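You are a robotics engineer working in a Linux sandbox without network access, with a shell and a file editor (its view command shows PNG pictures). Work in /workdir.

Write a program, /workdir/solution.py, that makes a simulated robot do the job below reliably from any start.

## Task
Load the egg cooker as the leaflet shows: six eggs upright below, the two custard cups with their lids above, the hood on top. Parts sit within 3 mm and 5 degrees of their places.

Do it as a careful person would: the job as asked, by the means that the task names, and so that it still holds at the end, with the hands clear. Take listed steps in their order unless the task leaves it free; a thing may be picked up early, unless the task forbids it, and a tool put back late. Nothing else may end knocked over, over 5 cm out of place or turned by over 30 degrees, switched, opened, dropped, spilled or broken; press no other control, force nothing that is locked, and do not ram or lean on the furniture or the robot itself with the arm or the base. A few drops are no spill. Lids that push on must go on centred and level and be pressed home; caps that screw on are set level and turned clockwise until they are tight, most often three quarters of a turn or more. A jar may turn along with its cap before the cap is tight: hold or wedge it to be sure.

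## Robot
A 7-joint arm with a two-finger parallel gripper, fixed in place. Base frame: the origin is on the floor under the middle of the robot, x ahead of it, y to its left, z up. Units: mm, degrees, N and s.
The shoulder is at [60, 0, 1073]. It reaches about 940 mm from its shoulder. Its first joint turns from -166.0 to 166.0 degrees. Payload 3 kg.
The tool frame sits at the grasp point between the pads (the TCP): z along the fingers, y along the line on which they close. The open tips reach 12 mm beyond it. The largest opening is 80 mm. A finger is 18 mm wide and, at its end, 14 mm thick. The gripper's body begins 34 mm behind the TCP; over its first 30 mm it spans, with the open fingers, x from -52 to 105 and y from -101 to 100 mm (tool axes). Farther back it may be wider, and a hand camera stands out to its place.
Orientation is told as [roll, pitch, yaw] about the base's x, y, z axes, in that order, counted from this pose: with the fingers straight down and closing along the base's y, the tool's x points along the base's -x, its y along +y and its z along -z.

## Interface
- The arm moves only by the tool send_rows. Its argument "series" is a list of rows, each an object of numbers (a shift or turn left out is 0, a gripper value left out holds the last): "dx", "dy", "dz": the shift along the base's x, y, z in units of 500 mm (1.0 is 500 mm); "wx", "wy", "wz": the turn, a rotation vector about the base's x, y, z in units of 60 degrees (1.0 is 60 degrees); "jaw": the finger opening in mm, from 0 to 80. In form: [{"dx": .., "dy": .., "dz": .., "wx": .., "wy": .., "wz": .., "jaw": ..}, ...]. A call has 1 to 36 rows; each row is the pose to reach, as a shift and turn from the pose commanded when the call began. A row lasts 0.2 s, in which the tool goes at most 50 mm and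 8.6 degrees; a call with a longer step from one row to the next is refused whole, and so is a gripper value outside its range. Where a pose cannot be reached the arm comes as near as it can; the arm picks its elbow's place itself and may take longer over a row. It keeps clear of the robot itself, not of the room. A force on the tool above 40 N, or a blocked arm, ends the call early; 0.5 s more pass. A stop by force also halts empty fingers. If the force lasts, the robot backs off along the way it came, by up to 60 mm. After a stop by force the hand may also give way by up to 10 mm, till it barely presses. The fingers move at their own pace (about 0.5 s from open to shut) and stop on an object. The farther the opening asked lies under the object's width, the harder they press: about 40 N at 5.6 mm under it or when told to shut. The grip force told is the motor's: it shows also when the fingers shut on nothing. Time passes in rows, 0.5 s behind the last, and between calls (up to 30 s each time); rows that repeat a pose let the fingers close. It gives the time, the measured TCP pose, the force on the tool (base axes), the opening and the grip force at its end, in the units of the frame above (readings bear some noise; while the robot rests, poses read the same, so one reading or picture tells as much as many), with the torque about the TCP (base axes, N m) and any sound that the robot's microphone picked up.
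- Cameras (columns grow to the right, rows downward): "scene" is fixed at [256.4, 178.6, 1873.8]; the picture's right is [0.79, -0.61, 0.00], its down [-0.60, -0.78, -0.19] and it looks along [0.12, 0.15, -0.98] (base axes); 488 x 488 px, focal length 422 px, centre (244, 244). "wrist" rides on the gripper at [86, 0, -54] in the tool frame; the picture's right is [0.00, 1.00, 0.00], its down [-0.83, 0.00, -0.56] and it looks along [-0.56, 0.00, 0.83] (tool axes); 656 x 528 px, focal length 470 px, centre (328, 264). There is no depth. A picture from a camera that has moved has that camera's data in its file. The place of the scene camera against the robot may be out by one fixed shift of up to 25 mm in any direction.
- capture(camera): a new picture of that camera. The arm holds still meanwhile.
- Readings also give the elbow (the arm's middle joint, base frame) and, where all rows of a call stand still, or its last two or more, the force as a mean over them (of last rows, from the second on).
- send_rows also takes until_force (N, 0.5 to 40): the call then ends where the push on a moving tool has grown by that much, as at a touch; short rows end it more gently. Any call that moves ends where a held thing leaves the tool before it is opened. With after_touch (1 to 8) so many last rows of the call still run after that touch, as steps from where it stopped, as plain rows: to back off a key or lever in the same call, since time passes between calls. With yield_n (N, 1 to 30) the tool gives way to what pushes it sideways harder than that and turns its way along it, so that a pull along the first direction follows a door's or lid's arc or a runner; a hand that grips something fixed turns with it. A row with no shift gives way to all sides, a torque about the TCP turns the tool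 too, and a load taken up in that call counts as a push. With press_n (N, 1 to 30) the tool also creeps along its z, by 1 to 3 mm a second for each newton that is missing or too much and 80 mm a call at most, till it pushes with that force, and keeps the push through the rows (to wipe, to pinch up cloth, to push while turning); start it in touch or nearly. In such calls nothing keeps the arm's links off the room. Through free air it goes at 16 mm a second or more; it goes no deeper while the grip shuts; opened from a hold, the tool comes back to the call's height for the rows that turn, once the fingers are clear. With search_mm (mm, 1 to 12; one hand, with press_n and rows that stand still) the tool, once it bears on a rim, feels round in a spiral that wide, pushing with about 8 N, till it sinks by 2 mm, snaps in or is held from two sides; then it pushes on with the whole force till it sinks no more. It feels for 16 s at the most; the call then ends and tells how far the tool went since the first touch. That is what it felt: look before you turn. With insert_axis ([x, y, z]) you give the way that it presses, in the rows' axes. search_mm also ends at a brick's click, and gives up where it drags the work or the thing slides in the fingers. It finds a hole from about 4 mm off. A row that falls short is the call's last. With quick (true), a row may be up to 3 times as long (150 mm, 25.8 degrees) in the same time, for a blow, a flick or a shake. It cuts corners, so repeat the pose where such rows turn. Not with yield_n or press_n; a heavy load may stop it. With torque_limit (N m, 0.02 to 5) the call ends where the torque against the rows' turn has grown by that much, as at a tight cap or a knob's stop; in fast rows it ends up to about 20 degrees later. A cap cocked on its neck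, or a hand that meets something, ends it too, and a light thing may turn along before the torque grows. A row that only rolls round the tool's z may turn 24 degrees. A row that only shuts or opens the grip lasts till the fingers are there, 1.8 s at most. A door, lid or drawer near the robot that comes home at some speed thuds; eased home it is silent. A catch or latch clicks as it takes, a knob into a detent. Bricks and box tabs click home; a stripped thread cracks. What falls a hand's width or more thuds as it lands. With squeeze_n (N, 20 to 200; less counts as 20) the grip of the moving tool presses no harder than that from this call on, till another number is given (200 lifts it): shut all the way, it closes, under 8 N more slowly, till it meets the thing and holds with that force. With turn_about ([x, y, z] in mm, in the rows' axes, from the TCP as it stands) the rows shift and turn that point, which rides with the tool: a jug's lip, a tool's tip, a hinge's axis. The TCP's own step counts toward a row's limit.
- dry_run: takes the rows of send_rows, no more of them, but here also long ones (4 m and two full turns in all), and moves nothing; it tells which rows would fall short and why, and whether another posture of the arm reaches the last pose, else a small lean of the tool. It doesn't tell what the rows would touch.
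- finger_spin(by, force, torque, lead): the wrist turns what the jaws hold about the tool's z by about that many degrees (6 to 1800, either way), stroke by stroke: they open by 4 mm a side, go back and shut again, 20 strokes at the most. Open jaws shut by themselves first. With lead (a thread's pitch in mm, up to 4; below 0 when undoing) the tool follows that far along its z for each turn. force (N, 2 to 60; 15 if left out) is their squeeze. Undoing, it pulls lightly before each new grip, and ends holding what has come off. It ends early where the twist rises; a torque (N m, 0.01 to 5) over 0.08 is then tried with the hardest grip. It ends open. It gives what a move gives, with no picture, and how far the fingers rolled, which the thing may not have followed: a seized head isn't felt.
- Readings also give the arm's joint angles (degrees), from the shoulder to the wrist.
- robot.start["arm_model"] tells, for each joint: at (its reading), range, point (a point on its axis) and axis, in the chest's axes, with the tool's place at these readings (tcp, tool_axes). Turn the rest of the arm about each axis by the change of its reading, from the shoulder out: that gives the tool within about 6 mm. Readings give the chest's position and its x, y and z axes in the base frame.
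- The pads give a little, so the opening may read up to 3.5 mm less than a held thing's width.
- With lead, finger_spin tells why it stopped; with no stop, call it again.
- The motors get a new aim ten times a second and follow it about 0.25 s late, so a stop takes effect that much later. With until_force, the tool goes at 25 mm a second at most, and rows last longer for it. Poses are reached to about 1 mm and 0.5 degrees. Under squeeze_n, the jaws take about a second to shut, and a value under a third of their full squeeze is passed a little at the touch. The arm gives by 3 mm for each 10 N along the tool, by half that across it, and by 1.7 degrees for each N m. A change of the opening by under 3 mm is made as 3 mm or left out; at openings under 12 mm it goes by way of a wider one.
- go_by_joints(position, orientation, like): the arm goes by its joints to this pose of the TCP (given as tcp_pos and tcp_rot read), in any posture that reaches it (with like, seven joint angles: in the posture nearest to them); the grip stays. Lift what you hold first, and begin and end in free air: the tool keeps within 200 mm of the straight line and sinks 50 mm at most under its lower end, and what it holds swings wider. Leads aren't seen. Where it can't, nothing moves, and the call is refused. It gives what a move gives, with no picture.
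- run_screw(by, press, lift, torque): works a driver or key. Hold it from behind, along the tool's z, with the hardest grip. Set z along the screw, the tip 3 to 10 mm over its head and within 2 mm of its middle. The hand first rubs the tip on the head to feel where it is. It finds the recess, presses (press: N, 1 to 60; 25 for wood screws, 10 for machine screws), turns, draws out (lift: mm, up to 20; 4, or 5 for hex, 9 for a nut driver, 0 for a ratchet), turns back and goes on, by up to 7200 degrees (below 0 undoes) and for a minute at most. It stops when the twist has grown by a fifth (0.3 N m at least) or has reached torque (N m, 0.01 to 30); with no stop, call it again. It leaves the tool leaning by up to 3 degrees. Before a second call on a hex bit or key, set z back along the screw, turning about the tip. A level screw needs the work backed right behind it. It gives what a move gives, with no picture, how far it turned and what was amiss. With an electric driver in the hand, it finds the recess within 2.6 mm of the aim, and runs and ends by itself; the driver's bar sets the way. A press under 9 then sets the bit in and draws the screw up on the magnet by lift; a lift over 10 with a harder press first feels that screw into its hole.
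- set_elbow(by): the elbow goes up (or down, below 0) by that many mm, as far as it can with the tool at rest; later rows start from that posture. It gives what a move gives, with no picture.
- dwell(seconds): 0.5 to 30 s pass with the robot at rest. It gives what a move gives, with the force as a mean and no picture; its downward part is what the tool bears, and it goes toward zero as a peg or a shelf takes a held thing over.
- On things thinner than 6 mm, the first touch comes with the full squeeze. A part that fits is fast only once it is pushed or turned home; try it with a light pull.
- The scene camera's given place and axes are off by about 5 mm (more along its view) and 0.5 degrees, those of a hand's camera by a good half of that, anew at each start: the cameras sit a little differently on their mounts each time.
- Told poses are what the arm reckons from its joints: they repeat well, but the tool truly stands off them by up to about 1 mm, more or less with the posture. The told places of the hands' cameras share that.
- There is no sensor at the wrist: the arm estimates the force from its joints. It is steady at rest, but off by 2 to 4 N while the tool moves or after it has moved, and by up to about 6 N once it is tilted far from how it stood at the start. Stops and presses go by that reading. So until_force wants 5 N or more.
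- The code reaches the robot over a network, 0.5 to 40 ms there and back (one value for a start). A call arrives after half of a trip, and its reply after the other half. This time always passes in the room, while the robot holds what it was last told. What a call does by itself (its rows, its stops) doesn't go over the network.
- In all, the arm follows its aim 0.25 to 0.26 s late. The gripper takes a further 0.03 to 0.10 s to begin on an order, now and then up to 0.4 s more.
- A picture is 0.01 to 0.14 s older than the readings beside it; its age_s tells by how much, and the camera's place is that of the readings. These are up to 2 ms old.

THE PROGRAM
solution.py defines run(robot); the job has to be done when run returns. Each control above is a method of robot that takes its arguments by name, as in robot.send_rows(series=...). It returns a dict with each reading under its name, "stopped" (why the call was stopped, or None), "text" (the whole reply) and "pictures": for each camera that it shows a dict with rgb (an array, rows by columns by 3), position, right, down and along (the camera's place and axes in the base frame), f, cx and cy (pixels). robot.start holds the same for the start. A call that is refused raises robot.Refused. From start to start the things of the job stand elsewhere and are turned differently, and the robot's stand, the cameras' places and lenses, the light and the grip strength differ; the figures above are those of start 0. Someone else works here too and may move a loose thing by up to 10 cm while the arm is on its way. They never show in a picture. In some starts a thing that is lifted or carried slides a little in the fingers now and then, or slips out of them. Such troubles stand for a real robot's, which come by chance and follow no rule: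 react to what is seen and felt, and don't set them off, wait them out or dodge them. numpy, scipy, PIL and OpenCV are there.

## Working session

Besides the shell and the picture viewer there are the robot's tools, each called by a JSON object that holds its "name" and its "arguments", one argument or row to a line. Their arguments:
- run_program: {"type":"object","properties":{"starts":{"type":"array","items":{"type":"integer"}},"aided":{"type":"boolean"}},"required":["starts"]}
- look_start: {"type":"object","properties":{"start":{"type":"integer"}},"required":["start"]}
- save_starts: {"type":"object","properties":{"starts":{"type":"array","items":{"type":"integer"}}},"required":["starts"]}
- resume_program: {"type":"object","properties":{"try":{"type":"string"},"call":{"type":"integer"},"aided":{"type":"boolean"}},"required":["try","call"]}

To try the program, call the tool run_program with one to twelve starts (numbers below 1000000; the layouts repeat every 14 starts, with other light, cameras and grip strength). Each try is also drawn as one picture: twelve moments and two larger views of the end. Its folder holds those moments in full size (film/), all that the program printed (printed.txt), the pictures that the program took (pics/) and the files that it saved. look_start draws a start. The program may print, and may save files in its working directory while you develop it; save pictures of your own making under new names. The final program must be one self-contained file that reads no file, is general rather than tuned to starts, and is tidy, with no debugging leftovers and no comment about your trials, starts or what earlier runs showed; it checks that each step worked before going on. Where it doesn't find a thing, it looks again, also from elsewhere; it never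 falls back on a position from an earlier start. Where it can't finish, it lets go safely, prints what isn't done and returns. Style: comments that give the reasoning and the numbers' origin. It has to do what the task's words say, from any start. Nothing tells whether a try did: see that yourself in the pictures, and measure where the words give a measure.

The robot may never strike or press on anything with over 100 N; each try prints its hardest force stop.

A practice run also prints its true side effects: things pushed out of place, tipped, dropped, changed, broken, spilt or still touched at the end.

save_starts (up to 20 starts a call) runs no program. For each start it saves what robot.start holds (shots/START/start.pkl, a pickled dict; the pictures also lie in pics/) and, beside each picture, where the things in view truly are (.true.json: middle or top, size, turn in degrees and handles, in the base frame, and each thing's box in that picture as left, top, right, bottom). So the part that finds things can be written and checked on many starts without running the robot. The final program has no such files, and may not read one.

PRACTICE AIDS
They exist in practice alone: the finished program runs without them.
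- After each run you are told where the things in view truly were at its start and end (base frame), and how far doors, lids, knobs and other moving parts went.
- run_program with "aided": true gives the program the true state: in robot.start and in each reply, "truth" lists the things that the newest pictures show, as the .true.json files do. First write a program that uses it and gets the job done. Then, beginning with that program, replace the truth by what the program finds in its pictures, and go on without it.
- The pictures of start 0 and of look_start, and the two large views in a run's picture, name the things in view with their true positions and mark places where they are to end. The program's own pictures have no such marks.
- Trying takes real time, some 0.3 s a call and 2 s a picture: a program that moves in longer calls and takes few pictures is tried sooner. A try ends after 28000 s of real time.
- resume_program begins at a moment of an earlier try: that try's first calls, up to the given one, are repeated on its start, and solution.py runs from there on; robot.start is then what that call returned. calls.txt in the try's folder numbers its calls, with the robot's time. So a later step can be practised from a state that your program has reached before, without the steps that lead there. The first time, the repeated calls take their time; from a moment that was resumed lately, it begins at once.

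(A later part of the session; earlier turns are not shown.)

```bash
cd /workdir && cat solution.py | sed -n 620,1180p
```

```text
    return np.where(weight > 0.01, total / weight, np.nan).astype(np.float32), points[0, 0]


def mean_under(plan, mask):
    return cv2.filter2D(plan, -1, mask / mask.sum(), borderType=cv2.BORDER_REPLICATE)


def likely_places(kind, views, floor, most):
    """The best few places for a thing that stands at the height `floor`."""
    stencil = STENCILS[kind]
    plan, corner = plan_view(views, stencil.channel, floor + stencil.height)
    low, high = np.nan_to_num(plan, nan=0.25), np.nan_to_num(plan, nan=0.6)  # what is unseen speaks against a place
    cells = np.ceil(stencil.radius / CELL)
    x, y = np.meshgrid(*[np.arange(-cells, cells + 1) * CELL] * 2)
    yaws = np.arange(0, stencil.period, 4.0) if stencil.period else np.zeros(1)
    best, best_yaw = np.zeros_like(low), np.zeros_like(low)
    for yaw in yaws:
        cos, sin = np.cos(np.radians(yaw)), np.sin(np.radians(yaw))
        inside, counts = stencil.shape(cos * x + sin * y, cos * y - sin * x)
        contrast = mean_under(low, counts & inside) - mean_under(high, counts & ~inside)
        best_yaw[contrast > best] = yaw
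        best = np.maximum(best, contrast)
    for _ in range(most):
        _, contrast, _, (column, row) = cv2.minMaxLoc(best)
        if contrast < stencil.least:
            return
        yield flat(corner[0] + column * CELL, corner[1] + row * CELL, floor, best_yaw[row, column])
        cv2.circle(best, (column, row), int(30 / CELL), 0, -1)


def middle(kind, frame):
    return apply(frame, (0, 0, MIDDLE[kind]))


def egg_at(waist, toward, tipped):
    """An egg whose narrow end is tipped from upright toward a heading."""
    return pose(waist, spin((0, 0, toward)) @ spin((0, tipped, 0))) @ flat(z=-EGG_WAIST)


# How far each thing may lean where it stands: the board's edge is a step of 8 mm.
LEANS = dict(cooker=0.3, tray=0.1, leaflet=0.1, rack=2, shelf=2, collar=3, hood=3, cup=5, lid=15, egg=30)


def locate(kind, guess, views, reach):
    """The best fit near a guess, from the views that show that place."""
    views = [view for view in views if view.shows(middle(kind, guess))[0]]
    if not views:
        return Fit(guess, np.zeros(1), np.zeros(1))
    doubt = (reach, reach, reach / 2, LEANS[kind], LEANS[kind], 30 if kind == "egg" else 5)
    best = fit(kind, guess, views, reach, doubt)
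    if kind == "egg":
        # It may stand or lie any way.  Its ends differ little, least of all from above, so it takes
        # clear evidence to change its attitude, and more to believe that it stands on its narrow end.
        def merit(result):
            return result.score - 0.12 * (tilt(result.pose) > 145)

        waist = middle(kind, best.pose)
        attitudes = [egg_at(waist, 0, 0), *(egg_at(waist, toward, 90) for toward in range(0, 360, 60))]
        rival = max((fit(kind, other, views, 5.0, doubt) for other in attitudes), key=merit)
        for end_over_end in (pose(), pose((0, 0, EGG_LENGTH), spin((180, 0, 0)))):
            result = fit(kind, rival.pose @ end_over_end, views, 5.0, doubt)
            best = result if merit(result) > merit(best) + 0.05 else best
        best.pose = egg_at(middle(kind, best.pose), heading(best.pose[:3, 2]), tilt(best.pose))
    elif kind == "collar" and best.score < 0.5:
        # Its faint edges lie close together, so a fit can settle on the wrong ones.
        nudges = [change for side in (-1, 1) for change in
                  (flat(z=4 * side), pose(axes=spin((3 * side, 0, 0))), pose(axes=spin((0, 2 * side, 0))))]
        rivals = [fit(kind, guess @ nudge, views, 3.0, doubt) for nudge in nudges]
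        best = max([best, *rivals], key=lambda rival: rival.score)
    return best


@dataclass(eq=False)
class Thing:
    kind: str
    pose: np.ndarray
    loaded: bool = False  # seen in its place in the cooker
    lost: bool = False  # no longer where the pose says
    moves: int = 0  # how often it has been worked on

    @property
    def middle(self):
        return middle(self.kind, self.pose)


# What is to be found, in the order of search, and the share of an outline that must show to believe it.
COUNTS = dict(cooker=1, leaflet=1, rack=1, shelf=1, hood=1, tray=1, cup=2, lid=2, egg=6, collar=1)
LEAST_SCORE = dict(cooker=0.5, leaflet=0.45, rack=0.6, shelf=0.6, hood=0.35, tray=0.0, cup=0.4, lid=0.45, egg=0.35,
                   collar=0.35)
SMALL = ("egg", "cup", "lid")


class Table:
    """What is known of the things on the table."""

    def __init__(self):
        self.things = []
        self.floor = 748.0  # the board's top: a usual table's height, till it is measured with the cooker

    def all(self, kind, loaded=None):
        return [thing for thing in self.things if thing.kind == kind and loaded in (None, thing.loaded)]

    def one(self, kind):
        return self.all(kind)[0]

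    def present(self):
        return [thing for thing in self.things if not thing.lost]

    def missing(self):
        return [kind for kind, count in COUNTS.items() if sum(thing.kind == kind for thing in self.present()) < count]

    def least_score(self, kind, frame):
        """In the cooker a part is partly hidden, and the white rack has white behind much of its outline."""
        stacked = frame[2, 3] > self.floor + 30
        return LEAST_SCORE[kind] * ((0.6 if kind == "rack" else 0.8) if stacked else 1)

    def taken(self, kind, frame, others):
        """Whether another thing is where this one would be; that also rules out the leaflet's drawings."""
        spot = middle(kind, frame)
        for other in others:
            x, y, _ = apply(inverse(other.pose), spot)
            if other.kind == "leaflet":
                inside = y > 0 and abs(x) < LEAFLET_HALF + 0.3 * y
            elif other.kind in SMALL:
                inside = kind in SMALL and np.linalg.norm(spot - other.middle) < (36 if kind == other.kind else 24)
            else:  # a small thing may lie on a large one, and the large ones stack in the cooker
                inside = kind not in SMALL and frame[2, 3] < self.floor + 30 and beyond_box(x, y, 95, 63) < 20
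            if inside:
                return True
        return False

    def update(self, views, kinds=tuple(COUNTS), level=None):
        """Refits the loose things in view, and searches for those that are missing or not where they were.

        They are sought on the board, or at the given level.  Returns the fits of the things that were seen.
        """
        seen, doubtful = {}, []
        for thing in self.things:
            if thing.loaded or thing.kind not in kinds:
                continue
            result = locate(thing.kind, thing.pose, views, 5.0)
            others = [other for other in self.present() if other is not thing and other.kind == thing.kind]
            clear = result.score > max(self.least_score(thing.kind, result.pose), 0.25)
            if clear and not self.taken(thing.kind, result.pose, others):
                thing.pose, thing.lost, seen[thing] = result.pose, False, result
            elif thing.lost or thing.kind != "tray" and any(view.shows(thing.middle)[0] for view in views):
                doubtful.append(thing)
        for kind in kinds:
            stale = [thing for thing in doubtful if thing.kind == kind]
            if not stale and kind not in self.missing():
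                continue
            for guess in likely_places(kind, views, level or self.floor, COUNTS[kind] + 5):
                settled = [thing for thing in self.things if thing not in doubtful or thing in seen]
                if sum(thing.kind == kind for thing in settled) == COUNTS[kind]:
                    break
                if self.taken(kind, guess, settled):
                    continue
                result = locate(kind, guess, views, 10.0)
                if result.score < self.least_score(kind, result.pose) or self.taken(kind, result.pose, settled):
                    continue
                # Things are moved by 10 cm at most, so a stale one nearby is this one.
                near = [thing for thing in stale
                        if thing not in seen and (thing.lost or distance(thing.pose, result.pose) < 140)]
                if not near and len(self.all(kind)) < COUNTS[kind]:
                    near = [Thing(kind, result.pose)]
                    self.things += near
                if near:
                    thing = min(near, key=lambda thing: distance(thing.pose, result.pose))
                    thing.pose, thing.lost, seen[thing] = result.pose, False, result
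        return seen


# ----------------------------------------------------------------------------------------------
# The arm
# ----------------------------------------------------------------------------------------------

class Kinematics:
    """The arm's joints, from the model that the robot gives, to foresee what is in reach."""

    JOINT_MARGIN = 4.0  # the robot's own choice of elbow differs a little from the one made here
    FULL_STRETCH = 713.0  # shoulder to wrist; the links add up to 719, where the arm locks straight
    FLIPPED = 100.0  # with the fifth joint turned farther, the wrist bends backward, where it has little range

    def __init__(self, start):
        model = start["arm_model"]
        chest = pose(start["chest position"], np.array(start["chest axes"]).T)
        self.zero = np.array(model["at"])
        self.low, self.high = np.array(model["range"]).T
        self.points = apply(chest, model["point"])
        self.axes = unit(np.array(model["axis"]) @ chest[:3, :3].T)
        self.tool = chest @ pose(model["tcp"], spin(spin_of(np.array(model["tool_axes"]).T)))
        self.shoulder = self.points[0]

    def forward(self, joints):
        """The tool's pose, and a point and the direction of each joint's axis."""
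        frame, points, axes = np.eye(4), [], []
        for point, axis, turn in zip(self.points, self.axes, joints - self.zero):
            points.append(apply(frame, point))
            axes.append(frame[:3, :3] @ axis)
            rotation = spin(axis * turn)
            frame = frame @ pose(point - rotation @ point, rotation)
        return frame @ self.tool, np.array(points), np.array(axes)

    def slack(self, tool):
        """How far a pose is short of full stretch.  The wrist lies 207 mm behind the TCP and 88 mm beside that line."""
        offset = apply(tool, (0, 0, -207)) - self.shoulder
        along = offset @ tool[:3, 2]
        return self.FULL_STRETCH - np.hypot(along, np.sqrt(offset @ offset - along ** 2) - 88)

    def forearm(self, joints):
        """Points along the middle of the arm, from the elbow to the wrist."""
        points = self.forward(joints)[1]
        return np.linspace(points[3], points[5], 8)

    def step(self, joints, goal):
        """The joints that reach a pose close by with the least motion, or None."""
        lever = 300.0  # weighs a turn (in radians) against a shift
        for _ in range(12):
            tool, points, axes = self.forward(joints)
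            turn = cv2.Rodrigues(goal[:3, :3] @ tool[:3, :3].T)[0].ravel()
            miss = np.r_[goal[:3, 3] - tool[:3, 3], lever * turn]
            if np.linalg.norm(miss) < 1.0:
                inside = np.minimum(joints - self.low, self.high - joints).min() > self.JOINT_MARGIN
                return joints if inside else None
            jacobian = np.hstack([np.cross(axes, tool[:3, 3] - points), lever * axes]).T
            damped = jacobian @ jacobian.T + 8.0 ** 2 * np.eye(6)
            joints = joints + np.degrees(jacobian.T @ np.linalg.solve(damped, miss))
        return None

    def follow(self, joints, stances):
        """The joints at the end of a path, or None where it leaves the arm's range or flips the wrist."""
        most = max(self.FLIPPED, abs(joints[4]) + 20)
        for tool in sample_path(stances, 70.0, 15.0):
            joints = self.step(joints, tool) if self.slack(tool) > 0 else None
            if joints is None or abs(joints[4]) > most:
                return None
        return joints


def leg_length(a, b, step, turn):
    return max(np.linalg.norm((b - a)[:3]) / step, np.linalg.norm((b - a)[3:]) / turn)


def subdivide(stances, step, turn):
    """The same path in legs of at most `step` mm and `turn` degrees."""
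    legs = [np.linspace(a, b, int(leg_length(a, b, step, turn)) + 2)[1:] for a, b in zip(stances, stances[1:])]
    return np.vstack([stances[0], *legs])


def sample_path(stances, step, turn):
    return [pose_of(stance) for stance in subdivide(stances, step, turn)[1:]]


class Arm:
    """Sends rows to the robot and keeps its last readings."""

    STEP, TURN = 45.0, 7.5  # per row; the interface allows 50 mm and 8.6 degrees
    ROWS = 35  # per call, which leaves one row to come to rest in

    def __init__(self, robot):
        self.robot = robot
        self.kinematics = Kinematics(robot.start)
        self.read(robot.start)

    def read(self, reply):
        turn = Rotation.from_euler("xyz", reply["tcp_rot"], degrees=True).as_matrix()
        self.tool = pose(reply["tcp_pos"], turn @ FINGERS_DOWN)
        self.joints = np.array(reply["joint angles"])
        self.gap = reply["finger_gap"]
        self.force = np.array(reply["force"])
        self.stopped = reply["stopped"]

    @property
    def stance(self):
        return stance_of(self.tool)

    def send(self, poses, **options):
        """One call through these poses.  Rows count from the measured pose, which also takes out
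        the small lag that friction leaves after each move."""
        jaw = {"jaw": float(options.pop("jaw"))} if "jaw" in options else {}
        rows = []
        for goal in poses:
            shift = (goal[:3, 3] - self.tool[:3, 3]) / 500
            turn = spin_of(goal[:3, :3] @ self.tool[:3, :3].T) / 60
            rows.append(dict(zip(("dx", "dy", "dz", "wx", "wy", "wz"), map(float, np.r_[shift, turn])), **jaw))
        try:
            self.read(self.robot.send_rows(series=rows, **options))
        except self.robot.Refused as refusal:
            raise Trouble(f"a move was refused: {refusal}") from refusal

    def pass_through(self, poses, within=8.0, **options):
        """One call in free air, which has to end `within` mm of its last pose."""
        self.send(poses + poses[-1:], **options)
        if self.stopped:
            raise Trouble(f"the arm was stopped: {self.stopped}")
        if distance(self.tool, poses[-1]) > within:
            raise Trouble("the arm fell short of its aim")

    def eased_legs(self, stances, pace):
        """The path as lists of row poses.  Each starts and ends gently, and turns by 90 degrees at
        most, so that the rows' rotation vectors stay well under half a turn."""
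        for a, b in zip(stances, stances[1:]):
            length = leg_length(a, b, self.STEP * pace, self.TURN * pace)
            pieces = int(np.ceil(max(length / (self.ROWS - 4), np.linalg.norm((b - a)[3:]) / 90)))
            for piece in range(pieces):
                for count in itertools.count(1):
                    middles = np.arange(count) + 0.5
                    speeds = np.minimum(1, np.minimum(middles, count - middles) / 2.5)
                    if speeds.sum() >= length / pieces:
                        break
                shares = (piece + np.cumsum(speeds) / speeds.sum()) / pieces
                yield [pose_of(a + share * (b - a)) for share in shares]

    def go(self, stances, pace=1.0, within=8.0, **options):
        """Moves through free air along a path that begins at the present stance."""
        calls = []
        for leg in self.eased_legs(stances, pace):
            turned = calls and np.linalg.norm(spin_of(leg[-1][:3, :3] @ calls[-1][0][:3, :3].T))
            if calls and len(calls[-1]) + len(leg) <= self.ROWS and turned < 100:
                calls[-1] += leg
            else:
                calls.append(leg)
        for poses in calls:
            self.pass_through(poses, within, **options)

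    def glide(self, stances):
        """Follows a path at 70 mm a second at most, where the motors' lag hardly cuts its corners."""
        poses = sample_path(stances, 14.0, 5.0)
        for first in range(0, len(poses), 20):
            self.pass_through(poses[first:first + 20])

    def swing_to(self, goal, bearing):
        """Goes to a pose in free air by the joints, and ends with the elbow up.  Tells whether it could."""
        turn = Rotation.from_matrix(goal[:3, :3] @ FINGERS_DOWN).as_euler("xyz", degrees=True)
        try:
            self.read(self.robot.go_by_joints(position=goal[:3, 3].tolist(), orientation=turn.tolist(),
                                              like=[float(bearing), 0, 0, 90, 0, 90, 0]))
        except self.robot.Refused:
            return False
        if self.stopped:
            raise Trouble(f"the arm was stopped: {self.stopped}")
        return True

    def raise_elbow(self):
        """Turns of the hand make the elbow creep sideways and down, which costs reach; this undoes it.

        It waits while the wrist is nearly straight, as that would make the wrist flip.
        """
        shoulder, _, _, elbow, _, wrist, _ = self.kinematics.forward(self.joints)[1]
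        if abs((elbow - shoulder) @ unit(np.cross(wrist - shoulder, UP))) > 60 and self.joints[5] > 15:
            self.read(self.robot.set_elbow(by=150))

    def line_to(self, goal):
        """The straight path to a pose close by."""
        start, end = self.stance, stance_of(goal)
        end[3] = start[3] + wrap(end[3] - start[3])
        return [start, end]

    def feel(self, goal, step, limit):
        """Creeps to a pose by `step` mm a row.  Tells whether it met `limit` newtons on the way."""
        poses = sample_path(self.line_to(goal), step, 1.5 * step)
        for first in range(0, len(poses), self.ROWS):
            batch = poses[first:first + self.ROWS]
            self.send(batch + batch[-1:], until_force=limit)
            if self.stopped:
                return True
        return False

    def set_gap(self, gap, **options):
        self.send([self.tool] * 2, jaw=gap, **options)


# ----------------------------------------------------------------------------------------------
# Planning: where the hand fits, how to grip, and the way there
# ----------------------------------------------------------------------------------------------

def walls(half_x, half_y, thickness, top):
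    half = thickness / 2
    return ([(side * (half_x - half), 0, top, half, half_y, 0, 0) for side in (-1, 1)]
            + [(0, side * (half_y - half), top, half_x, half, 0, 0) for side in (-1, 1)])


# Things as obstacles: (x, y, top, half length, half width, radius, dome).  Each is a rectangle, grown
# sideways by the radius and all round by the dome, and solid down to the table.  So where the hand
# is clear, it is also clear all the way up.
SOLIDS = dict(
    cooker=[(0, 0, 50, 107, 75, 0, 0), *walls(107, 75, 9, 52), *walls(107, 75, 5, 60),
            (0, 0, 50, 14, 87, 0, 0)],  # the last is its knob
    rack=[(0, 0, PLATE, 95, 63, 0, 0), (0, 0, 42, 14, 3, 0, 0)],
    shelf=[(0, 0, 10, 97, 65, 0, 0), (0, 0, 36, 14, 3, 0, 0)],
    collar=[*walls(101, 69, 3, 63), *walls(101, 69, 9, 52)],
    hood=[(0, 0, 70, 97, 65, 0, 0), (0, 0, 91, 25, 7, 0, 0)],
    cup=[(0, 0, 40, 0, 0, 28, 0)],
    lid=[(0, 0, 11, 0, 0, 28.5, 0), (0, 0, 26, 0, 0, 8, 0)],
    egg=[(0, 0, z, 0, 0, 0, radius) for z, radius in ((19, 19.3), (26, 21.5), (33, 20), (41, 15.5))],
    tray=[(0, 0, TRAY_TOP, 96, 65, 0, 0)],
    leaflet=[(0, LEAFLET_LEAN * low + 100, high, LEAFLET_HALF + 5, 100, 0, 0)
             for low, high in itertools.pairwise(np.linspace(0, LEAFLET_HEIGHT + 10, 21))],
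)


def solids_of(kind, frame):
    """A thing's solids where it stands, each with the cosine and sine of its turn added."""
    solids = np.array(SOLIDS[kind], float)
    solids[:, :3] = apply(frame, solids[:, :3])
    solids[:, 2] += solids[:, 3:5] @ np.abs(frame[2, :2]) + solids[:, 5] * np.hypot(*frame[2, :2])
    yaw = np.radians(heading(frame[:3, 0]))
    return np.column_stack([solids, np.tile((np.cos(yaw), np.sin(yaw)), (len(solids), 1))])


def beside(points, solids):
    """How far each point lies from each solid's outline, as seen from above."""
    x, y, _, half_x, half_y, radius, _, cos, sin = solids.T
    dx, dy = points[:, :1] - x, points[:, 1:2] - y
    out_x = np.maximum(np.abs(cos * dx + sin * dy) - half_x, 0)
    out_y = np.maximum(np.abs(cos * dy - sin * dx) - half_y, 0)
    return np.maximum(np.sqrt(out_x ** 2 + out_y ** 2) - radius, 0)


def clearance(points, solids):
    above = np.maximum(points[:, 2:] - solids[:, 2], 0)
    return (np.sqrt(beside(points, solids) ** 2 + above ** 2) - solids[:, 6]).min(axis=1)


def box_points(*spans, spacing=14.0):
    """Points on the faces of a box that is given by its spans along x, y and z."""
    grid = np.array(list(itertools.product(*(np.linspace(*span, int(np.ptp(span) / spacing) + 2) for span in spans))))
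    return grid[((grid == grid.min(axis=0)) | (grid == grid.max(axis=0))).any(axis=1)]


# The hand in the tool's frame, from the robot's description and from touching the table with it leaning.
HAND_BODY = np.vstack([
    box_points((-22, 22), (-102, 102), (-100, -34)),  # palm
    box_points((-52, -30), (-20, 20), (-90, -44)),  # plug behind the palm
    box_points((72, 106), (-20, 20), (-90, -50)), box_points((20, 80), (-10, 10), (-100, -72)),  # camera and bracket
    *(circles([(0, 0)], 55, 10)[0] + (0, 0, z) for z in range(-290, -100, 35)),  # wrist
    *(circles([(0, 0)], 90, 16)[0] + (0, 0, z) for z in (-115, -170)),  # guiding handle
])


def finger_points(gap):
    """The fingers are 14 mm thick at the tip and 26 mm at the palm."""
    levels = ((12, 9, 14), (4, 9, 14), (-5, 9, 16), (-16, 10, 20), (-30, 11, 26))
    return np.array([(x * half, side * (gap / 2 + share * thick), z) for z, half, thick in levels
                     for x in (-1, 0, 1) for share in (0, 0.5, 1) for side in (-1, 1)])


def load_points(kind):
    """The lowest and widest parts of a thing."""
    if kind == "egg":
        return np.vstack([circles([(0, 0)], radius, 10)[0] + (0, 0, z) for radius, z in EGG_PROFILE[::45]])
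    return circles([(0, 0)], 28.5, 16)[0] if kind in SMALL else box_points((-101, 101), (-69, 69), (0, 0))


@dataclass
class Grip:
    tool: np.ndarray  # in the thing's frame
    width: float  # of the thing between the pads
    gap: float  # to come in and to let go with
    cost: float = 0.0

    def load(self, kind):
        return apply(inverse(self.tool), load_points(kind))


# From this height over its seat, which is clear of all that it must pass, a part is lowered by feel.
APPROACH = dict(rack=30, egg=30, collar=60, shelf=28, cup=48, lid=22, hood=78)
PITCHES = (0, 10, -10, 20, -20, 30, -30, 40, -40)
ALL_ROUND = np.arange(0, 360, 15)


def tip_depth(pitch):
    """How far the fingertips reach below the TCP."""
    return 12 * np.cos(np.radians(pitch)) + 9 * abs(np.sin(np.radians(pitch)))


@lru_cache
def part_grips(kind):
    """The ways to take anything but an egg.  The hand may pitch about the line on which the fingers close."""
    grips, solids, any_way = [], solids_of(kind, pose()), np.arange(0, 360, 5)
    for pitch in range(-45, 46, 5):
        tips = tip_depth(pitch)
        # Each way is (place, yaws, width, cost); the tips stay 2 mm over what is under them.
        if kind in ("rack", "shelf"):  # by the tab's faces or, where the palm has no room for that, by its ends
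            place = (0, 0, 30 if kind == "rack" else 26)
            ways = [(place, (0, 180), 6, 0), (place, (90, 270), 28, 2)]
        elif kind == "hood":
            ways = [((x, 0, 72 + tips), (0, 180), 14, abs(x) / 8) for x in (0, -16, 16)]  # an end is easier to reach
            ways += [((0, 0, 72 + tips), (90, 270), 50, 2)]
        elif kind == "collar":  # across wall and ledge; in the cooker, the inner finger has room between the eggs
            ways = [((x, side * 64.5, 49), (0, 180), 9, (x / 40) ** 2) for x in (-70, -31, 0, 31, 70) for side in (-1, 1)]
            ways += [((side * 96.5, y, 49), (90, 270), 9, 1 + abs(y) / 20) for y in (-38, 0, 38) for side in (-1, 1)]
        elif kind == "cup":  # the pads bear on its rim, at 40 mm; a high grip leaves less of them to slide on
            ways = [((0, 0, z), any_way, 56, cost) for z, cost in ((32, 0), (38, 2), (43, 5))]
        else:
            ways = [((0, 0, 12.5 + tips), any_way, 16, 0)]
        for place, yaws, width, cost in ways:
            if clearance(apply(tool_at(place, yaws[0], pitch), HAND_BODY), solids).min() > 5:
                grips += [Grip(tool_at(place, yaw, pitch), width, width + play, cost + (play < 14))
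                          for yaw in yaws for play in (14, 7)]
    return grips


def egg_grips(egg):
    """The ways to take an egg; best is across its waist.  Yaws count from the way that its narrow end points.

    The TCP stays a little behind the waist, to keep the fingertips off the plate that the egg sits in.
    """
    level = inverse(egg_at((0, 0, 0), 0, tilt(egg) if tilt(egg) > 20 else 0))
    grips = []
    for yaw, pitch, roll, behind in itertools.product(ALL_ROUND, PITCHES, (0, 12, -12), (4, 8)):
        tool = level @ tool_at((0, 0, 0), yaw, pitch) @ pose(axes=spin((roll, 0, 0)))
        askew = tool[2, 1]  # how far the fingers close along the egg's axis
        radii, heights = EGG_PROFILE.T
        spread = (heights - EGG_WAIST) * askew + np.outer((-1, 1), radii) * np.sqrt(1.001 - askew ** 2)
        tool = tool @ flat(0, (spread.max() + spread.min()) / 2, -behind)
        width, cost = np.ptp(spread), 5 * abs(askew) + (behind - 4) / 2
        grips += [Grip(tool, width, width + 10, cost), Grip(tool, width, width + 6, cost + 1)]
    return grips


def nested(tipped):
    """The pose of an egg that rests in a hole at the origin, with its narrow end tipped toward x."""
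    egg = egg_at((0, 0, 0), 0, tipped)
    section = apply(egg, [(side * radius, 0, z) for radius, z in EGG_PROFILE for side in (-1, 1)])
    section = section[np.argsort(section[:, 2])]
    low, high = np.minimum.accumulate(section[:, 0]), np.maximum.accumulate(section[:, 0])
    rim = np.argmax(high - low >= 2 * HOLE_RADIUS)
    return flat(-(low[rim] + high[rim]) / 2, 0, -section[rim, 2]) @ egg


def lean_cost(tool):
    lean = angle(tool[:3, 2], -UP)
    return (lean / 25) ** 2 if lean < 50 else np.inf


class Planner:
    """Plans among the things as they are known now, leaving out those that are to be moved."""

    MARGIN = 15.0  # by which the hand passes things on its way
    MAP = np.arange(-1400, 1400, 4.0)  # the cells of the terrain, along x and along y

    def __init__(self, kinematics, table, *left_out):
        self.kinematics, self.table = kinematics, table
        things = [solids_of(thing.kind, thing.pose) for thing in table.present() if thing not in left_out]
        self.solids = np.vstack([(0, 0, table.floor, 2000, 2000, 0, 0, 1, 0), *things])  # the table top comes first
        self.costs = {}

    def stance(self, tool):
        """The last joint lets the yaw range from 119 degrees right of the arm's bearing to 209 left."""
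        stance = stance_of(tool)
        straight = heading(stance[:3] - self.kinematics.shoulder) + 45
        stance[3] = straight + wrap(stance[3] - straight)
        return stance

    def cost(self, tool, gap):
        """How awkward a pose is: 0 if roomy, upright and easily reached, infinite if it can't be taken."""
        key = (np.round(tool * 50).astype(int).tobytes(), gap)
        if key not in self.costs:
            self.costs[key] = self.judge(tool, gap)
        return self.costs[key]
```

```bash
cd /workdir && cat solution.py | sed -n 1180,1749p
```

```text
        return self.costs[key]

    def judge(self, tool, gap):
        stance, slack = self.stance(tool), self.kinematics.slack(tool)
        twist = abs(stance[3] - heading(stance[:3] - self.kinematics.shoulder) - 45)
        if twist > 150 or slack < 0:
            return np.inf
        away = beside(tool[None, :3, 3], self.solids)[0]
        # The least room, and the room that is as good as more, is 1.5 and 7 mm for the fingers, 6 and 25 for the rest.
        pinch = (7 - clearance(apply(tool, finger_points(gap)), self.solids[away < 110]).min()) / 5.5
        if pinch <= 1:
            near = self.solids[away < 150 + 5 * angle(tool[:3, 2], -UP)]
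            pinch = max(pinch, (25 - clearance(apply(tool, HAND_BODY), near).min()) / 19, 0)
        if pinch > 1:
            return np.inf
        return 4 * pinch ** 2 + lean_cost(tool) + (twist / 130) ** 4 + max(1 - slack / 40, 0) ** 2 * 3

    @cached_property
    def terrain(self):
        """For each cell, the least height that is the margin away from every solid."""
        heights = np.full((len(self.MAP),) * 2, self.table.floor + self.MARGIN)
        for solid in self.solids[1:]:
            rounding = solid[6] + self.MARGIN
            size = np.hypot(*solid[3:5]) + solid[5] + rounding
            along_x, along_y = (slice(*np.searchsorted(self.MAP, (at - size, at + size))) for at in solid[:2])
            cells = np.dstack(np.meshgrid(self.MAP[along_x], self.MAP[along_y], indexing="ij"))
            room = rounding ** 2 - beside(cells.reshape(-1, 2), solid[None]).reshape(cells.shape[:2]) ** 2
            window = heights[along_x, along_y]
            window[room > 0] = np.maximum(window[room > 0], solid[2] + np.sqrt(room[room > 0]))
        return heights

    def least_heights(self, stances, points):
        """How high the TCP must pass at each stance, for these points of the tool's frame to be clear."""
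        placed = np.array([apply(pose_of(stance), points) for stance in stances])
        cells = np.round((placed[..., :2] - self.MAP[0]) / (self.MAP[1] - self.MAP[0])).astype(int)
        return stances[:, 2] + (self.terrain[cells[..., 0], cells[..., 1]] - placed[..., 2]).max(axis=1)

    def first_passable(self, joints, ways):
        """Of (cost, path) pairs, the cheapest path that the arm can follow and the joints at its end, or None."""
        for _, path in sorted(ways, key=lambda way: way[0])[:6]:
            reached = self.kinematics.follow(joints, path)
            if reached is not None and clearance(self.kinematics.forearm(reached), self.solids).min() > 75:
                return path, reached
        return None

    def route(self, joints, start, goal, gap, load=np.zeros((0, 3))):
        """A path up, across and down, and the joints at its end, or None.

        `load` are points of what is held, in the tool's frame.  They pass 10 mm higher than the
        margin asks, as the thing may slide or swivel in the fingers.
        """
        points = np.vstack([HAND_BODY, finger_points(gap), load + (0, 0, 10)])
        start, end = self.stance(start), self.stance(goal)
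        inward = np.r_[unit(self.kinematics.shoulder[:2] - (start + end)[:2] / 2), np.zeros(4)]
        lowest, ways = max(start[2], end[2]), []
        for detour in (0, 100, 200):  # toward the robot, round the leaflet
            across = np.array([start, *([(start + end) / 2 + detour * inward] if detour else []), end])
            across[:, 2] = max(lowest, self.least_heights(subdivide(across, 12.0, 5.0), points).max())
            ways.append((across[0, 2] + detour, [start, *across, end]))
            if across[0, 2] < lowest + 150:
                break
        return self.first_passable(joints, ways)

    def turning_points(self, stance):
        """Places 80 mm off, which is clear of a neighbour.  They keep among the things, away from the table's edge."""
        among = cv2.convexHull(np.float32([thing.middle[:2] for thing in self.table.things]))
        around = stance + np.pad(circles([(0, 0)], 80, 8)[0], ((0, 0), (0, 3)))
        return [point for point in around if cv2.pointPolygonTest(among, point[:2], True) > -25]

    def low_route(self, joints, start, goal, gap, load):
        """Like `route`, but round things and close over them, so that a frail load can't fall far.

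        Height costs from 60 mm of the TCP over the board, where an egg hangs at about 30; its shell
        stands no fall of 40.
        """
        points = np.vstack([HAND_BODY, finger_points(gap), load + (0, 0, 4)])
        start, end = self.stance(start), self.stance(goal)
        outs, backs = ([[], *([point] for point in self.turning_points(stance))] for stance in (start, end))
        ways = []
        for out, back in itertools.product(outs, backs):
            across = subdivide([start, *out, *back, end], 12.0, 5.0)
            across[:, 2] = maximum_filter1d(self.least_heights(across, points), 3)
            across[-1, 2] = max(across[-1, 2], end[2])
            path = subdivide([start, *across], 14.0, 5.0)
            ways.append((np.sum(1 + np.sqrt(np.maximum(path[:, 2] - self.table.floor - 60, 0))), path))
        return self.first_passable(joints, ways)

    def haul(self, joints, start, goal, kind, grip):
        """A path that takes a held thing to where it can be lowered to the goal by feel, or None.

        What may break, spill or roll is kept low; so is the rest, where the arm can't reach higher.
        """
        for route in (self.low_route, self.route) if kind in SMALL else (self.route, self.low_route):
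            way = route(joints, start, raised(goal, APPROACH[kind]), grip.width, grip.load(kind))
            if way and self.kinematics.follow(way[1], [way[0][-1], self.stance(goal)]) is not None:
                return list(way[0])
        return None

    def best_seat(self, joints, start, kind, grip, seats):
        """The handiest seat that the gripped thing can be taken to, or None."""
        costs = [self.cost(seat @ grip.tool, grip.gap) for seat in seats]
        for index in np.argsort(costs)[:4]:
            if costs[index] < np.inf and self.haul(joints, start, seats[index] @ grip.tool, kind, grip):
                return seats[index]
        return None

    def best_grip(self, joints, start, thing, grips, seats):
        """The grip that is handiest at both ends of the move, or None.

        The seats are all alike but for place and yaw, so a grip has the same lean at each.  That
        gives a cheap first estimate, which is firmed up step by step only for the leading grip.
        """
        queue = [(grip.cost + lean_cost(thing.pose @ grip.tool) + lean_cost(seats[0] @ grip.tool), index, 0)
                 for index, grip in enumerate(grips)]
        heapq.heapify(queue)
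        effort = 0
        while queue and queue[0][0] < np.inf and effort < 400:
            total, index, step = heapq.heappop(queue)
            grip, tool = grips[index], thing.pose @ grips[index].tool
            if step == 0:
                heapq.heappush(queue, (total + self.cost(tool, grip.gap) - lean_cost(tool), index, 1))
            elif step == 1:
                there = min(self.cost(seat @ grip.tool, grip.gap) for seat in seats)
                heapq.heappush(queue, (total + there - lean_cost(seats[0] @ grip.tool), index, 2))
                effort += 1
            else:
                way = self.route(joints, start, tool, grip.gap)
                if way and self.best_seat(way[1], tool, thing.kind, grip, seats) is not None:
                    return grip
                effort += 15 if way else 3
        return None


# ----------------------------------------------------------------------------------------------
# The job
# ----------------------------------------------------------------------------------------------

ORDER = ("rack", "egg", "collar", "shelf", "cup", "lid", "hood")
LANDMARKS = ("cooker", "rack", "shelf")  # their outlines are the sharpest
AROUND_COOKER = [kind for kind in COUNTS if kind != "cooker"]
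CAMERA_DIP = 55.8  # how steeply the camera looks down while the fingers are upright
WIDE_OPEN = 80.0
HOVER = 70.0  # at this height over its grip, a thing is in the picture
NEIGHBOURHOOD = 240.0  # half the palm and half a large part's diagonal, with room to spare
PATIENCE = 10  # moves of one thing, before it is given up

# What bears each kind of part, and where on it.
BEARERS = dict(
    rack=("cooker", [flat(z=46)]),
    egg=("rack", [flat(x, y, PLATE) @ nested(0) for x, y in RACK_HOLES]),
    collar=("cooker", [flat(z=52)]),
    shelf=("collar", [flat(z=51)]),
    cup=("shelf", [flat(-52, 0, PLATE), flat(52, 0, PLATE)]),
    lid=("cup", [flat(z=34)]),
    hood=("shelf", [flat(z=PLATE)]),
)
# The squeeze in N: the least that the jaws give for what is frail, more where a thing's weight has a lever.
SQUEEZE = dict(rack=60, egg=20, collar=60, shelf=60, cup=30, lid=40, hood=60)
# The shift and the turn up to which a part counts as seated.  The task allows 3 mm and 5 degrees, less
# the camera's error, but a large part that is caught on a rim leans by as little as 2 degrees.
LIMITS = dict(rack=(1.8, 1.3), egg=(2.0, 3.0), collar=(2.0, 1.3), shelf=(2.0, 1.3), cup=(1.7, 3.0), lid=(1.7, 3.5),
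              hood=(2.0, 1.3))


def vantage(target, reach, yaw, elevation):
    """The tool pose from which the camera has the target in the middle of its picture."""
    tool = tool_at((0, 0, 0), yaw, elevation - CAMERA_DIP)
    camera = tool @ CAMERA_MOUNT
    return pose(target - reach * camera[:3, 2] - camera[:3, 3], tool[:3, :3])


def turned(seats, kind):
    """The seats in each turn that is the same to the part."""
    return [seat @ flat(yaw=yaw) for seat in seats for yaw in (ALL_ROUND if kind in SMALL else (0, 180))]


def misfit(kind, frame, seat):
    """How far a part is off a seat: sideways, in height and in turn."""
    shift, offset = middle(kind, frame) - middle(kind, seat), inverse(seat) @ frame
    turn = 0 if kind in SMALL else abs(wrap(heading(offset[:3, 0]), 180))
    return np.hypot(*shift[:2]), abs(shift[2]), max(turn, tilt(offset))


class Job:
    def __init__(self, robot):
        self.robot, self.arm, self.eye, self.table = robot, Arm(robot), Eye(), Table()
        self.shoulder = self.arm.kinematics.shoulder
        self.calibrated = False
        self.held = None  # the thing in the fingers, and its grip
        self.bays = {}  # where the rack, collar and shelf first stood; once they are loaded, there is room

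    # ----- Moving and looking

    def planner(self, *left_out):
        return Planner(self.arm.kinematics, self.table, *left_out)

    def snap(self):
        view = View(self.robot.capture(camera="wrist")["pictures"]["wrist"], self.arm.tool, self.arm.gap, self.eye)
        view.cooker = next((cooker.pose for cooker in self.table.all("cooker")), None)
        return view

    def travel(self, goal):
        """Goes to a pose with the fingers wide open."""
        way = self.planner().route(self.arm.joints, self.arm.tool, goal, WIDE_OPEN)
        if way is None:
            raise Trouble("found no way there")
        self.arm.go(way[0], jaw=WIDE_OPEN)

    def rise(self, by, pace=0.5):
        """Straight up, as far as the arm reaches."""
        while by > 0 and self.arm.kinematics.slack(raised(self.arm.tool, by)) < 0:
            by -= 4
        self.arm.go(self.arm.line_to(raised(self.arm.tool, max(by, 0))), pace, within=np.inf)

    def freshen_posture(self):
        if abs(self.arm.joints[4]) > Kinematics.FLIPPED:
            self.overlook(heading(self.arm.tool[:3, 3] - self.shoulder))
        self.arm.raise_elbow()

    def look(self, target, reach, turn, elevation):
        """A picture of a point, from as near to the given angle as the arm and the things about allow."""
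        self.freshen_posture()
        planner, options, bearing = self.planner(), [], heading(target - self.shoulder)
        for aside, steeper, farther in itertools.product((0, 15, -15, 30, -30, 50, -50), (0, 10, -10, -20, -35), (0, 60)):
            tool = vantage(target, reach + farther, bearing + turn + aside, elevation + steeper)
            sight = target + np.outer(np.arange(90, reach, 20), -(tool @ CAMERA_MOUNT)[:3, 2])
            hidden = clearance(sight, planner.solids).min() < 20
            options.append((abs(aside) / 15 + abs(steeper) / 8 + farther / 30 + 4 * hidden, tool))
        for afresh in (False, True):
            if afresh:  # the arm's present posture may be what bars the way
                self.overlook(bearing)
            for _, tool in sorted(options, key=lambda option: option[0]):
                roomy = planner.cost(raised(tool, -15), WIDE_OPEN) < np.inf
                if roomy and planner.route(self.arm.joints, self.arm.tool, tool, WIDE_OPEN):
                    self.travel(tool)
                    return self.snap()
        raise Trouble("found no place to look from")

    def overlook(self, bearing, radius=480, reach=520, elevation=86):
        """Goes high over the table by the joints, which also brings the elbow back up.  Tells whether it could."""
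        high = raised(self.arm.tool, max(self.table.floor + 372 - self.arm.tool[2, 3], 0))
        while self.arm.kinematics.slack(high) < 0 and distance(high, self.arm.tool) < 600:
            high[:2, 3] += 10 * unit(self.shoulder[:2] - high[:2, 3])
        self.arm.go(self.arm.line_to(high), within=np.inf, jaw=WIDE_OPEN)
        target = apply(flat(*self.shoulder[:2], self.table.floor, bearing), (radius, 0, 0))
        return self.arm.swing_to(vantage(target, reach, bearing, elevation), bearing)

    def survey(self, wide=False):
        """Pictures of the whole table top.  The scene camera is aimed at it, which gives the bearing."""
        scene = self.robot.start["pictures"]["scene"]
        place, along = np.array(scene["position"]), np.array(scene["along"])
        bearing = heading(place + along * (self.table.floor - place[2]) / along[2] - self.shoulder)
        turns = np.arange(-77, 78, 11) if wide else np.arange(-60, 61, 12)
        rings = ((640, 480, 76), (380, 480, 90), (860, 560, 58)) if wide else ((480, 520, 86), (760, 560, 68))
        if self.arm.joints[0] > bearing:
            turns = -turns
        views = [self.snap() for turn, ring in zip(turns, itertools.cycle(rings)) if self.overlook(bearing + turn, *ring)]
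        if not views:
            raise Trouble("the arm could not get over the table")
        return views

    def calibrate(self, landmarks, views):
        """Corrects the camera's mount, so that these things fit all the views.  Returns the first one's fit."""
        results = fit_together([thing.kind for thing in landmarks], [thing.pose for thing in landmarks], views,
                               8.0, (10, 10, 10, 1, 1, 10), calibrate=True)
        for thing, result in zip(landmarks, results):
            thing.pose = result.pose
        return results[0]

    def get_bearings(self):
        """Finds everything.  The camera is calibrated roughly from afar, and then on the cooker from five sides."""
< truncated lines 272-291 >
..."cooker"]:
            raise Trouble("the cooker could not be measured")
        self.table.floor = cooker.pose[2, 3]
        self.table.update(views, AROUND_COOKER)
        self.calibrated = True

    def search(self, kind):
        """Looks for what is missing of a kind: round its last place, then all over the table, then more widely.

        A thing that fell may lie on the table, near its seat, or on anything between.
        """
        top = self.ideal_seats(kind)[0][2, 3]
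        levels = [self.table.floor, *np.arange(top, self.table.floor + 15, -22)]
        lost = [thing for thing in self.table.all(kind) if thing.lost]
        for stage in range(0 if lost else 1, 3):
            if stage == 0:
                views = [self.look(lost[0].middle, 420, turn, elevation) for turn, elevation in ((-30, 75), (40, 65))]
            else:
                views = self.survey(wide=stage == 2)
            for level in levels:
                self.table.update(views, (kind,), level)
                if kind not in self.table.missing():
                    return

    def study(self, thing):
        """Two close pictures of a thing, which also bring its neighbours up to date."""
        before, small = thing.middle, thing.kind in SMALL
        views = [self.look(before, 190 if small else 300, 45, 52), self.look(before, 280 if small else 350, -20, 72)]
        seen = self.table.update(views, AROUND_COOKER)
        if thing not in seen:
            thing.lost = True
            raise Trouble(f"the {thing.kind} is not where it was")
        if np.linalg.norm(thing.middle - before) > 25:
            raise Trouble(f"the {thing.kind} was moved")
        if thing.moves > 2 and distance(thing.pose, self.nearest_seat(thing)) < 15:
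            self.remeasure_bearers(thing, views)
        self.appraise(thing, seen[thing], views)
        return views

    def remeasure_bearers(self, thing, views):
        """A part that keeps missing its seat may have nudged what bears it."""
        for bearer in self.table.all(BEARERS[thing.kind][0]):
            result = fit(bearer.kind, bearer.pose, views, 5.0, (2, 2, 0.1, 0.05, 0.05, 1))
            if result.score > self.table.least_score(bearer.kind, bearer.pose):
                bearer.pose = result.pose

    # ----- Where things belong

    def ideal_seats(self, kind):
        """The places of a kind of part, if everything under it sat dead centre."""
        bearer, places = BEARERS[kind]
        frames = [self.table.one(bearer).pose] if bearer == "cooker" else self.ideal_seats(bearer)
        return [frame @ place for frame in frames for place in places]

    def seats(self, kind):
        """The places of a kind of part, by the measured poses of the parts that bear it."""
        bearer, places = BEARERS[kind]
        bearers = [thing for thing in self.table.all(bearer) if thing.loaded or bearer == "cooker"]
        seats = [thing.pose @ place for thing in bearers for place in places]
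        # These have play enough to make up half of their bearer's error, so that errors don't pile up.
        for seat in seats if kind in ("cup", "lid", "hood") else ():
            ideal = min(self.ideal_seats(kind), key=lambda ideal: distance(ideal, seat))
            seat[:2, 3] = (seat[:2, 3] + ideal[:2, 3]) / 2
        return seats

    def nearest_seat(self, thing):
        seats = turned(self.seats(thing.kind), thing.kind)
        return min(seats, default=pose(), key=lambda seat: np.abs(seat - thing.pose).sum())

    def vacant(self, thing, seats):
        others = [other.middle for other in self.table.present() if other.kind == thing.kind and other is not thing]
        return [seat for seat in seats if all(np.linalg.norm(middle(thing.kind, seat) - spot) > 35 for spot in others)]

    def appraise(self, thing, result, views):
        """Notes whether a thing sits in a seat, by a fit of it to these views."""
        seat = self.nearest_seat(thing)
        sideways, height, turn = misfit(thing.kind, result.pose, seat)
        # Once a thing has been moved five times, the margin for the camera's error is given up.
        most_shift, most_turn = np.multiply(LIMITS[thing.kind], 1 if thing.moves < PATIENCE / 2 else 1.4)
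        within_limits = sideways < most_shift and height < 2.5 and turn < most_turn
        if sideways > 10 or thing.kind == "egg":
            thing.loaded = within_limits
            return
        # A seated part is level and at a known height, which makes its place more certain.
        seated = fit(thing.kind, seat, views, 3.0, (1, 1, 0.1, 0.05, 0.05, 0.5))
        if thing.kind == "collar":
            # It is too faint to be measured as closely as the others, but it has less than a millimetre of
            # play, and where one side is caught on the cooker's 8 mm lip, its middle stands 4 mm high.
            thing.loaded, seated.pose = seated.score > max(0.3, 0.78 * result.score) and height < 3.8, seat
        else:
            thing.loaded = within_limits
        if thing.loaded:
            thing.pose = seated.pose

    def destinations(self, thing):
        """Where a thing may go next, as lists of poses, the best list first."""
        seats = self.vacant(thing, self.seats(thing.kind))
        if thing.kind != "egg":
            return [turned(seats, thing.kind), self.sidings(thing, thing)]  # there it can be gripped another way
        # The holes beside the tab are hard to reach once they have neighbours, so they come first.
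        beside_tab = [seat for seat in seats if distance(seat, self.table.one("rack").pose) < 50]
        tipped = tilt(thing.pose)
        choices = [turned(beside_tab, "egg"), turned(seats, "egg")] if tipped < 60 else []
        # The hand can't turn an egg by 90 degrees so near the table, but a hole holds it part way up.
        # A hole in the tray also serves to change the grip on an egg that is hemmed in.
        holes = [tray.pose @ flat(x, y, TRAY_TOP) for tray in self.table.all("tray") for x, y in RACK_HOLES]
        holes += [seat @ inverse(nested(0)) for seat in seats]
        for left in sorted({max(tipped - gain, 0) for gain in (55, 30, 0)}):
            places = self.vacant(thing, [hole @ flat(yaw=yaw) @ nested(left) for hole in holes for yaw in ALL_ROUND[::2]])
            choices.append([place for place in places if left < tipped - 5 or distance(place, thing.pose) > 50])
        return choices

    def sidings(self, thing, away_from):
        """Free places where a thing can be put by."""
        solids, points = self.planner(thing).solids[1:], load_points(thing.kind)
        places = [bay @ flat(x) for bay in self.bays.values() for x in ((0, -60, 60) if thing.kind in SMALL else (0,))]
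        return turned([place for place in places if distance(place, away_from.pose) > NEIGHBOURHOOD
                       and clearance(apply(place, points), solids).min() > 6], thing.kind)

    def plan(self, thing, destinations, *left_out):
        """The grip for a thing, and the first list of poses that it can be taken to with that; or None."""
        planner = self.planner(thing, *left_out)
        grips = egg_grips(thing.pose) if thing.kind == "egg" else part_grips(thing.kind)
        for seats in filter(None, destinations):
            grip = planner.best_grip(self.arm.joints, self.arm.tool, thing, grips, seats)
            if grip:
                return grip, seats
        return None

    # ----- Handling

    def pick(self, thing, grip, views):
        """Takes a thing, after a last look from just above.  Returns where the tool closed, in the thing's frame."""
        self.travel(raised(thing.pose @ grip.tool, HOVER))
        result = fit(thing.kind, thing.pose, views + [self.snap()], 3.0, (3, 3, 3, 2, 2, 2))
        if result.agree[-1] < 0.6 * self.table.least_score(thing.kind, thing.pose) * result.sought[-1]:
            thing.lost = True
            raise Trouble(f"the {thing.kind} was moved")
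        thing.pose = result.pose
        goal = thing.pose @ grip.tool
        self.arm.send([raised(goal, HOVER)] * 3, jaw=grip.gap)
        if self.arm.feel(goal, 5.0, 12.0):
            raise Trouble(f"the hand touched something on its way down to the {thing.kind}")
        self.arm.set_gap(0, squeeze_n=SQUEEZE[thing.kind])
        if not grip.width - 5 < self.arm.gap < grip.width + 3:
            thing.lost = True
            self.arm.set_gap(grip.gap)
            raise Trouble(f"the fingers missed the {thing.kind}")
        self.held = thing, grip
        # Closing centres the thing between the pads; along them, it is where the arm stopped.
        error = inverse(goal) @ self.arm.tool
        return grip.tool @ flat(error[0, 3], 0, error[2, 3])

    def put(self, seats, closed_at):
        """Carries the held thing to the handiest of the seats, sets it down by feel and lets go."""
        thing, grip = self.held
        planner = self.planner(thing)
        seat = planner.best_seat(self.arm.joints, self.arm.tool, thing.kind, grip, seats)
        if seat is None:
            raise Trouble(f"found no way to the {thing.kind}'s place")
        goal = seat @ closed_at
        self.rise(12, pace=0.15)  # gently, as it may rub on a hole or a rim
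        path = planner.haul(self.arm.joints, self.arm.tool, goal, thing.kind, grip)
        if path is None:
            raise Trouble(f"found no way to carry the {thing.kind}")
        self.arm.glide(path)
        # The slow stretch starts early enough for a thing that has slid down in the fingers.
        if not self.arm.feel(raised(goal, 14), 5.0, 10.0):
            self.arm.feel(raised(goal, -4), 1.0, 7.0)
        thing.pose = seat
        self.let_go()

    def let_go(self):
        self.arm.set_gap(self.held[1].gap)
        self.held = None
        self.rise(60)

    def inspect(self, thing):
        """Looks at a thing that was set down, and at the eggs that it could have disturbed."""
        reach = 190 if thing.kind in SMALL else 300
        views = [self.look(thing.middle, reach, turn, 52) for turn in (-40, 45)]
        guesses = thing.pose, raised(thing.pose, 6)  # seated, or caught on a rim
        result = max((locate(thing.kind, guess, views, 5.0) for guess in guesses), key=lambda each: each.score)
        if result.score < self.table.least_score(thing.kind, result.pose):
            thing.lost = True
            raise Trouble(f"the {thing.kind} is not where it was set down")
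        thing.pose = result.pose
        self.appraise(thing, result, views)
        for egg in self.table.all("egg", loaded=True) if thing.kind in ("egg", "collar") else ():
            result = locate("egg", egg.pose, views, 5.0)
            sideways, _, turn = misfit("egg", result.pose, self.nearest_seat(egg))
            if result.score > 0.65 and result.sought.sum() > 110 and (sideways > 3 or turn > 5):
                egg.loaded = False  # it shows well, in both views, and looks askew: it gets a look of its own

    def make_room(self, thing):
        """Sets aside a loose neighbour that keeps the hand from a thing."""
        neighbours = [other for other in self.table.present() if other.kind in ORDER[2:] and not other.loaded
                      and other is not thing and distance(other.pose, thing.pose) < NEIGHBOURHOOD]
        for other in sorted(neighbours, key=lambda other: (other.kind not in SMALL, distance(other.pose, thing.pose))):
            if self.sidings(other, thing) and self.plan(thing, self.destinations(thing), other):
                views = self.study(other)
                plan = self.plan(other, [self.sidings(other, thing)])
                if plan:
                    self.put(plan[1], self.pick(other, plan[0], views))
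                    return
        raise Trouble(f"found no way to grip the {thing.kind}")

    def advance(self, thing):
        """One move of a thing toward its place."""
        thing.moves += 1
        views = self.study(thing)
        if thing.loaded:
            return
        if thing.kind in ("rack", "collar", "shelf"):
            self.bays.setdefault(thing.kind, thing.pose)
        self.freshen_posture()
        plan = self.plan(thing, self.destinations(thing))
        if plan:
            self.put(plan[1], self.pick(thing, plan[0], views))
            self.inspect(thing)
        elif thing.moves > 1:  # by now the others of its kind are out of the way
            self.make_room(thing)

    def free_hand(self):
        """What the hand still holds goes back to where it came from, or else straight down."""
        thing, grip = self.held
        self.arm.send([self.arm.tool] * 12)  # empty fingers take 2 s to shut at the least squeeze
        if self.arm.gap < 1.5:  # it has slipped out, and lies somewhere below
            thing.pose = pose((*self.arm.tool[:2, 3], thing.pose[2, 3]), thing.pose[:3, :3])
            thing.lost, self.held = True, None
            return
        try:
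            self.put([thing.pose], grip.tool)
        except Trouble:
            if self.held:
                self.arm.feel(raised(self.arm.tool, self.table.floor - self.arm.tool[2, 3]), 4.0, 7.0)
                thing.pose = self.arm.tool @ inverse(grip.tool)
                self.let_go()

    def withdraw(self):
        """Takes the empty hand up and away, and gives the arm a fresh posture."""
        try:
            if self.held:
                self.free_hand()
            self.rise(60)
            self.overlook(heading(self.arm.tool[:3, 3] - self.shoulder))
        except (Trouble, self.robot.Refused) as trouble:
            print(trouble)

    def undone(self):
        return [kind for kind in ORDER if len(self.table.all(kind, loaded=True)) < COUNTS[kind]]

    def step(self):
        """Works on the first kind of part that is not loaded yet.  Tells whether there is still hope for it."""
        if not self.calibrated:
            self.get_bearings()
        kind = self.undone()[0]
        for other in self.undone():
            if other == kind and kind in self.table.missing() or any(thing.lost for thing in self.table.all(other)):
                self.search(other)
        waiting = [thing for thing in self.table.all(kind, loaded=False) if not thing.lost and thing.moves < PATIENCE]
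        if waiting:  # the one nearest to the cooker goes first, so that the next needn't be lifted over it
            cooker = self.table.one("cooker").pose
            waiting.sort(key=lambda thing: (thing.moves, tilt(thing.pose) > 20, distance(thing.pose, cooker)))
            self.advance(waiting[0])
        return bool(waiting)


def run(robot):
    job = Job(robot)
    for _ in range(3 * PATIENCE):  # setbacks in all
        try:
            while job.undone() and job.step():
                pass
            break
        except (Trouble, robot.Refused) as trouble:
            print(trouble)
        finally:
            job.withdraw()
    print("not loaded: " + ", ".join(job.undone()) if job.undone() else "the cooker is loaded")
```

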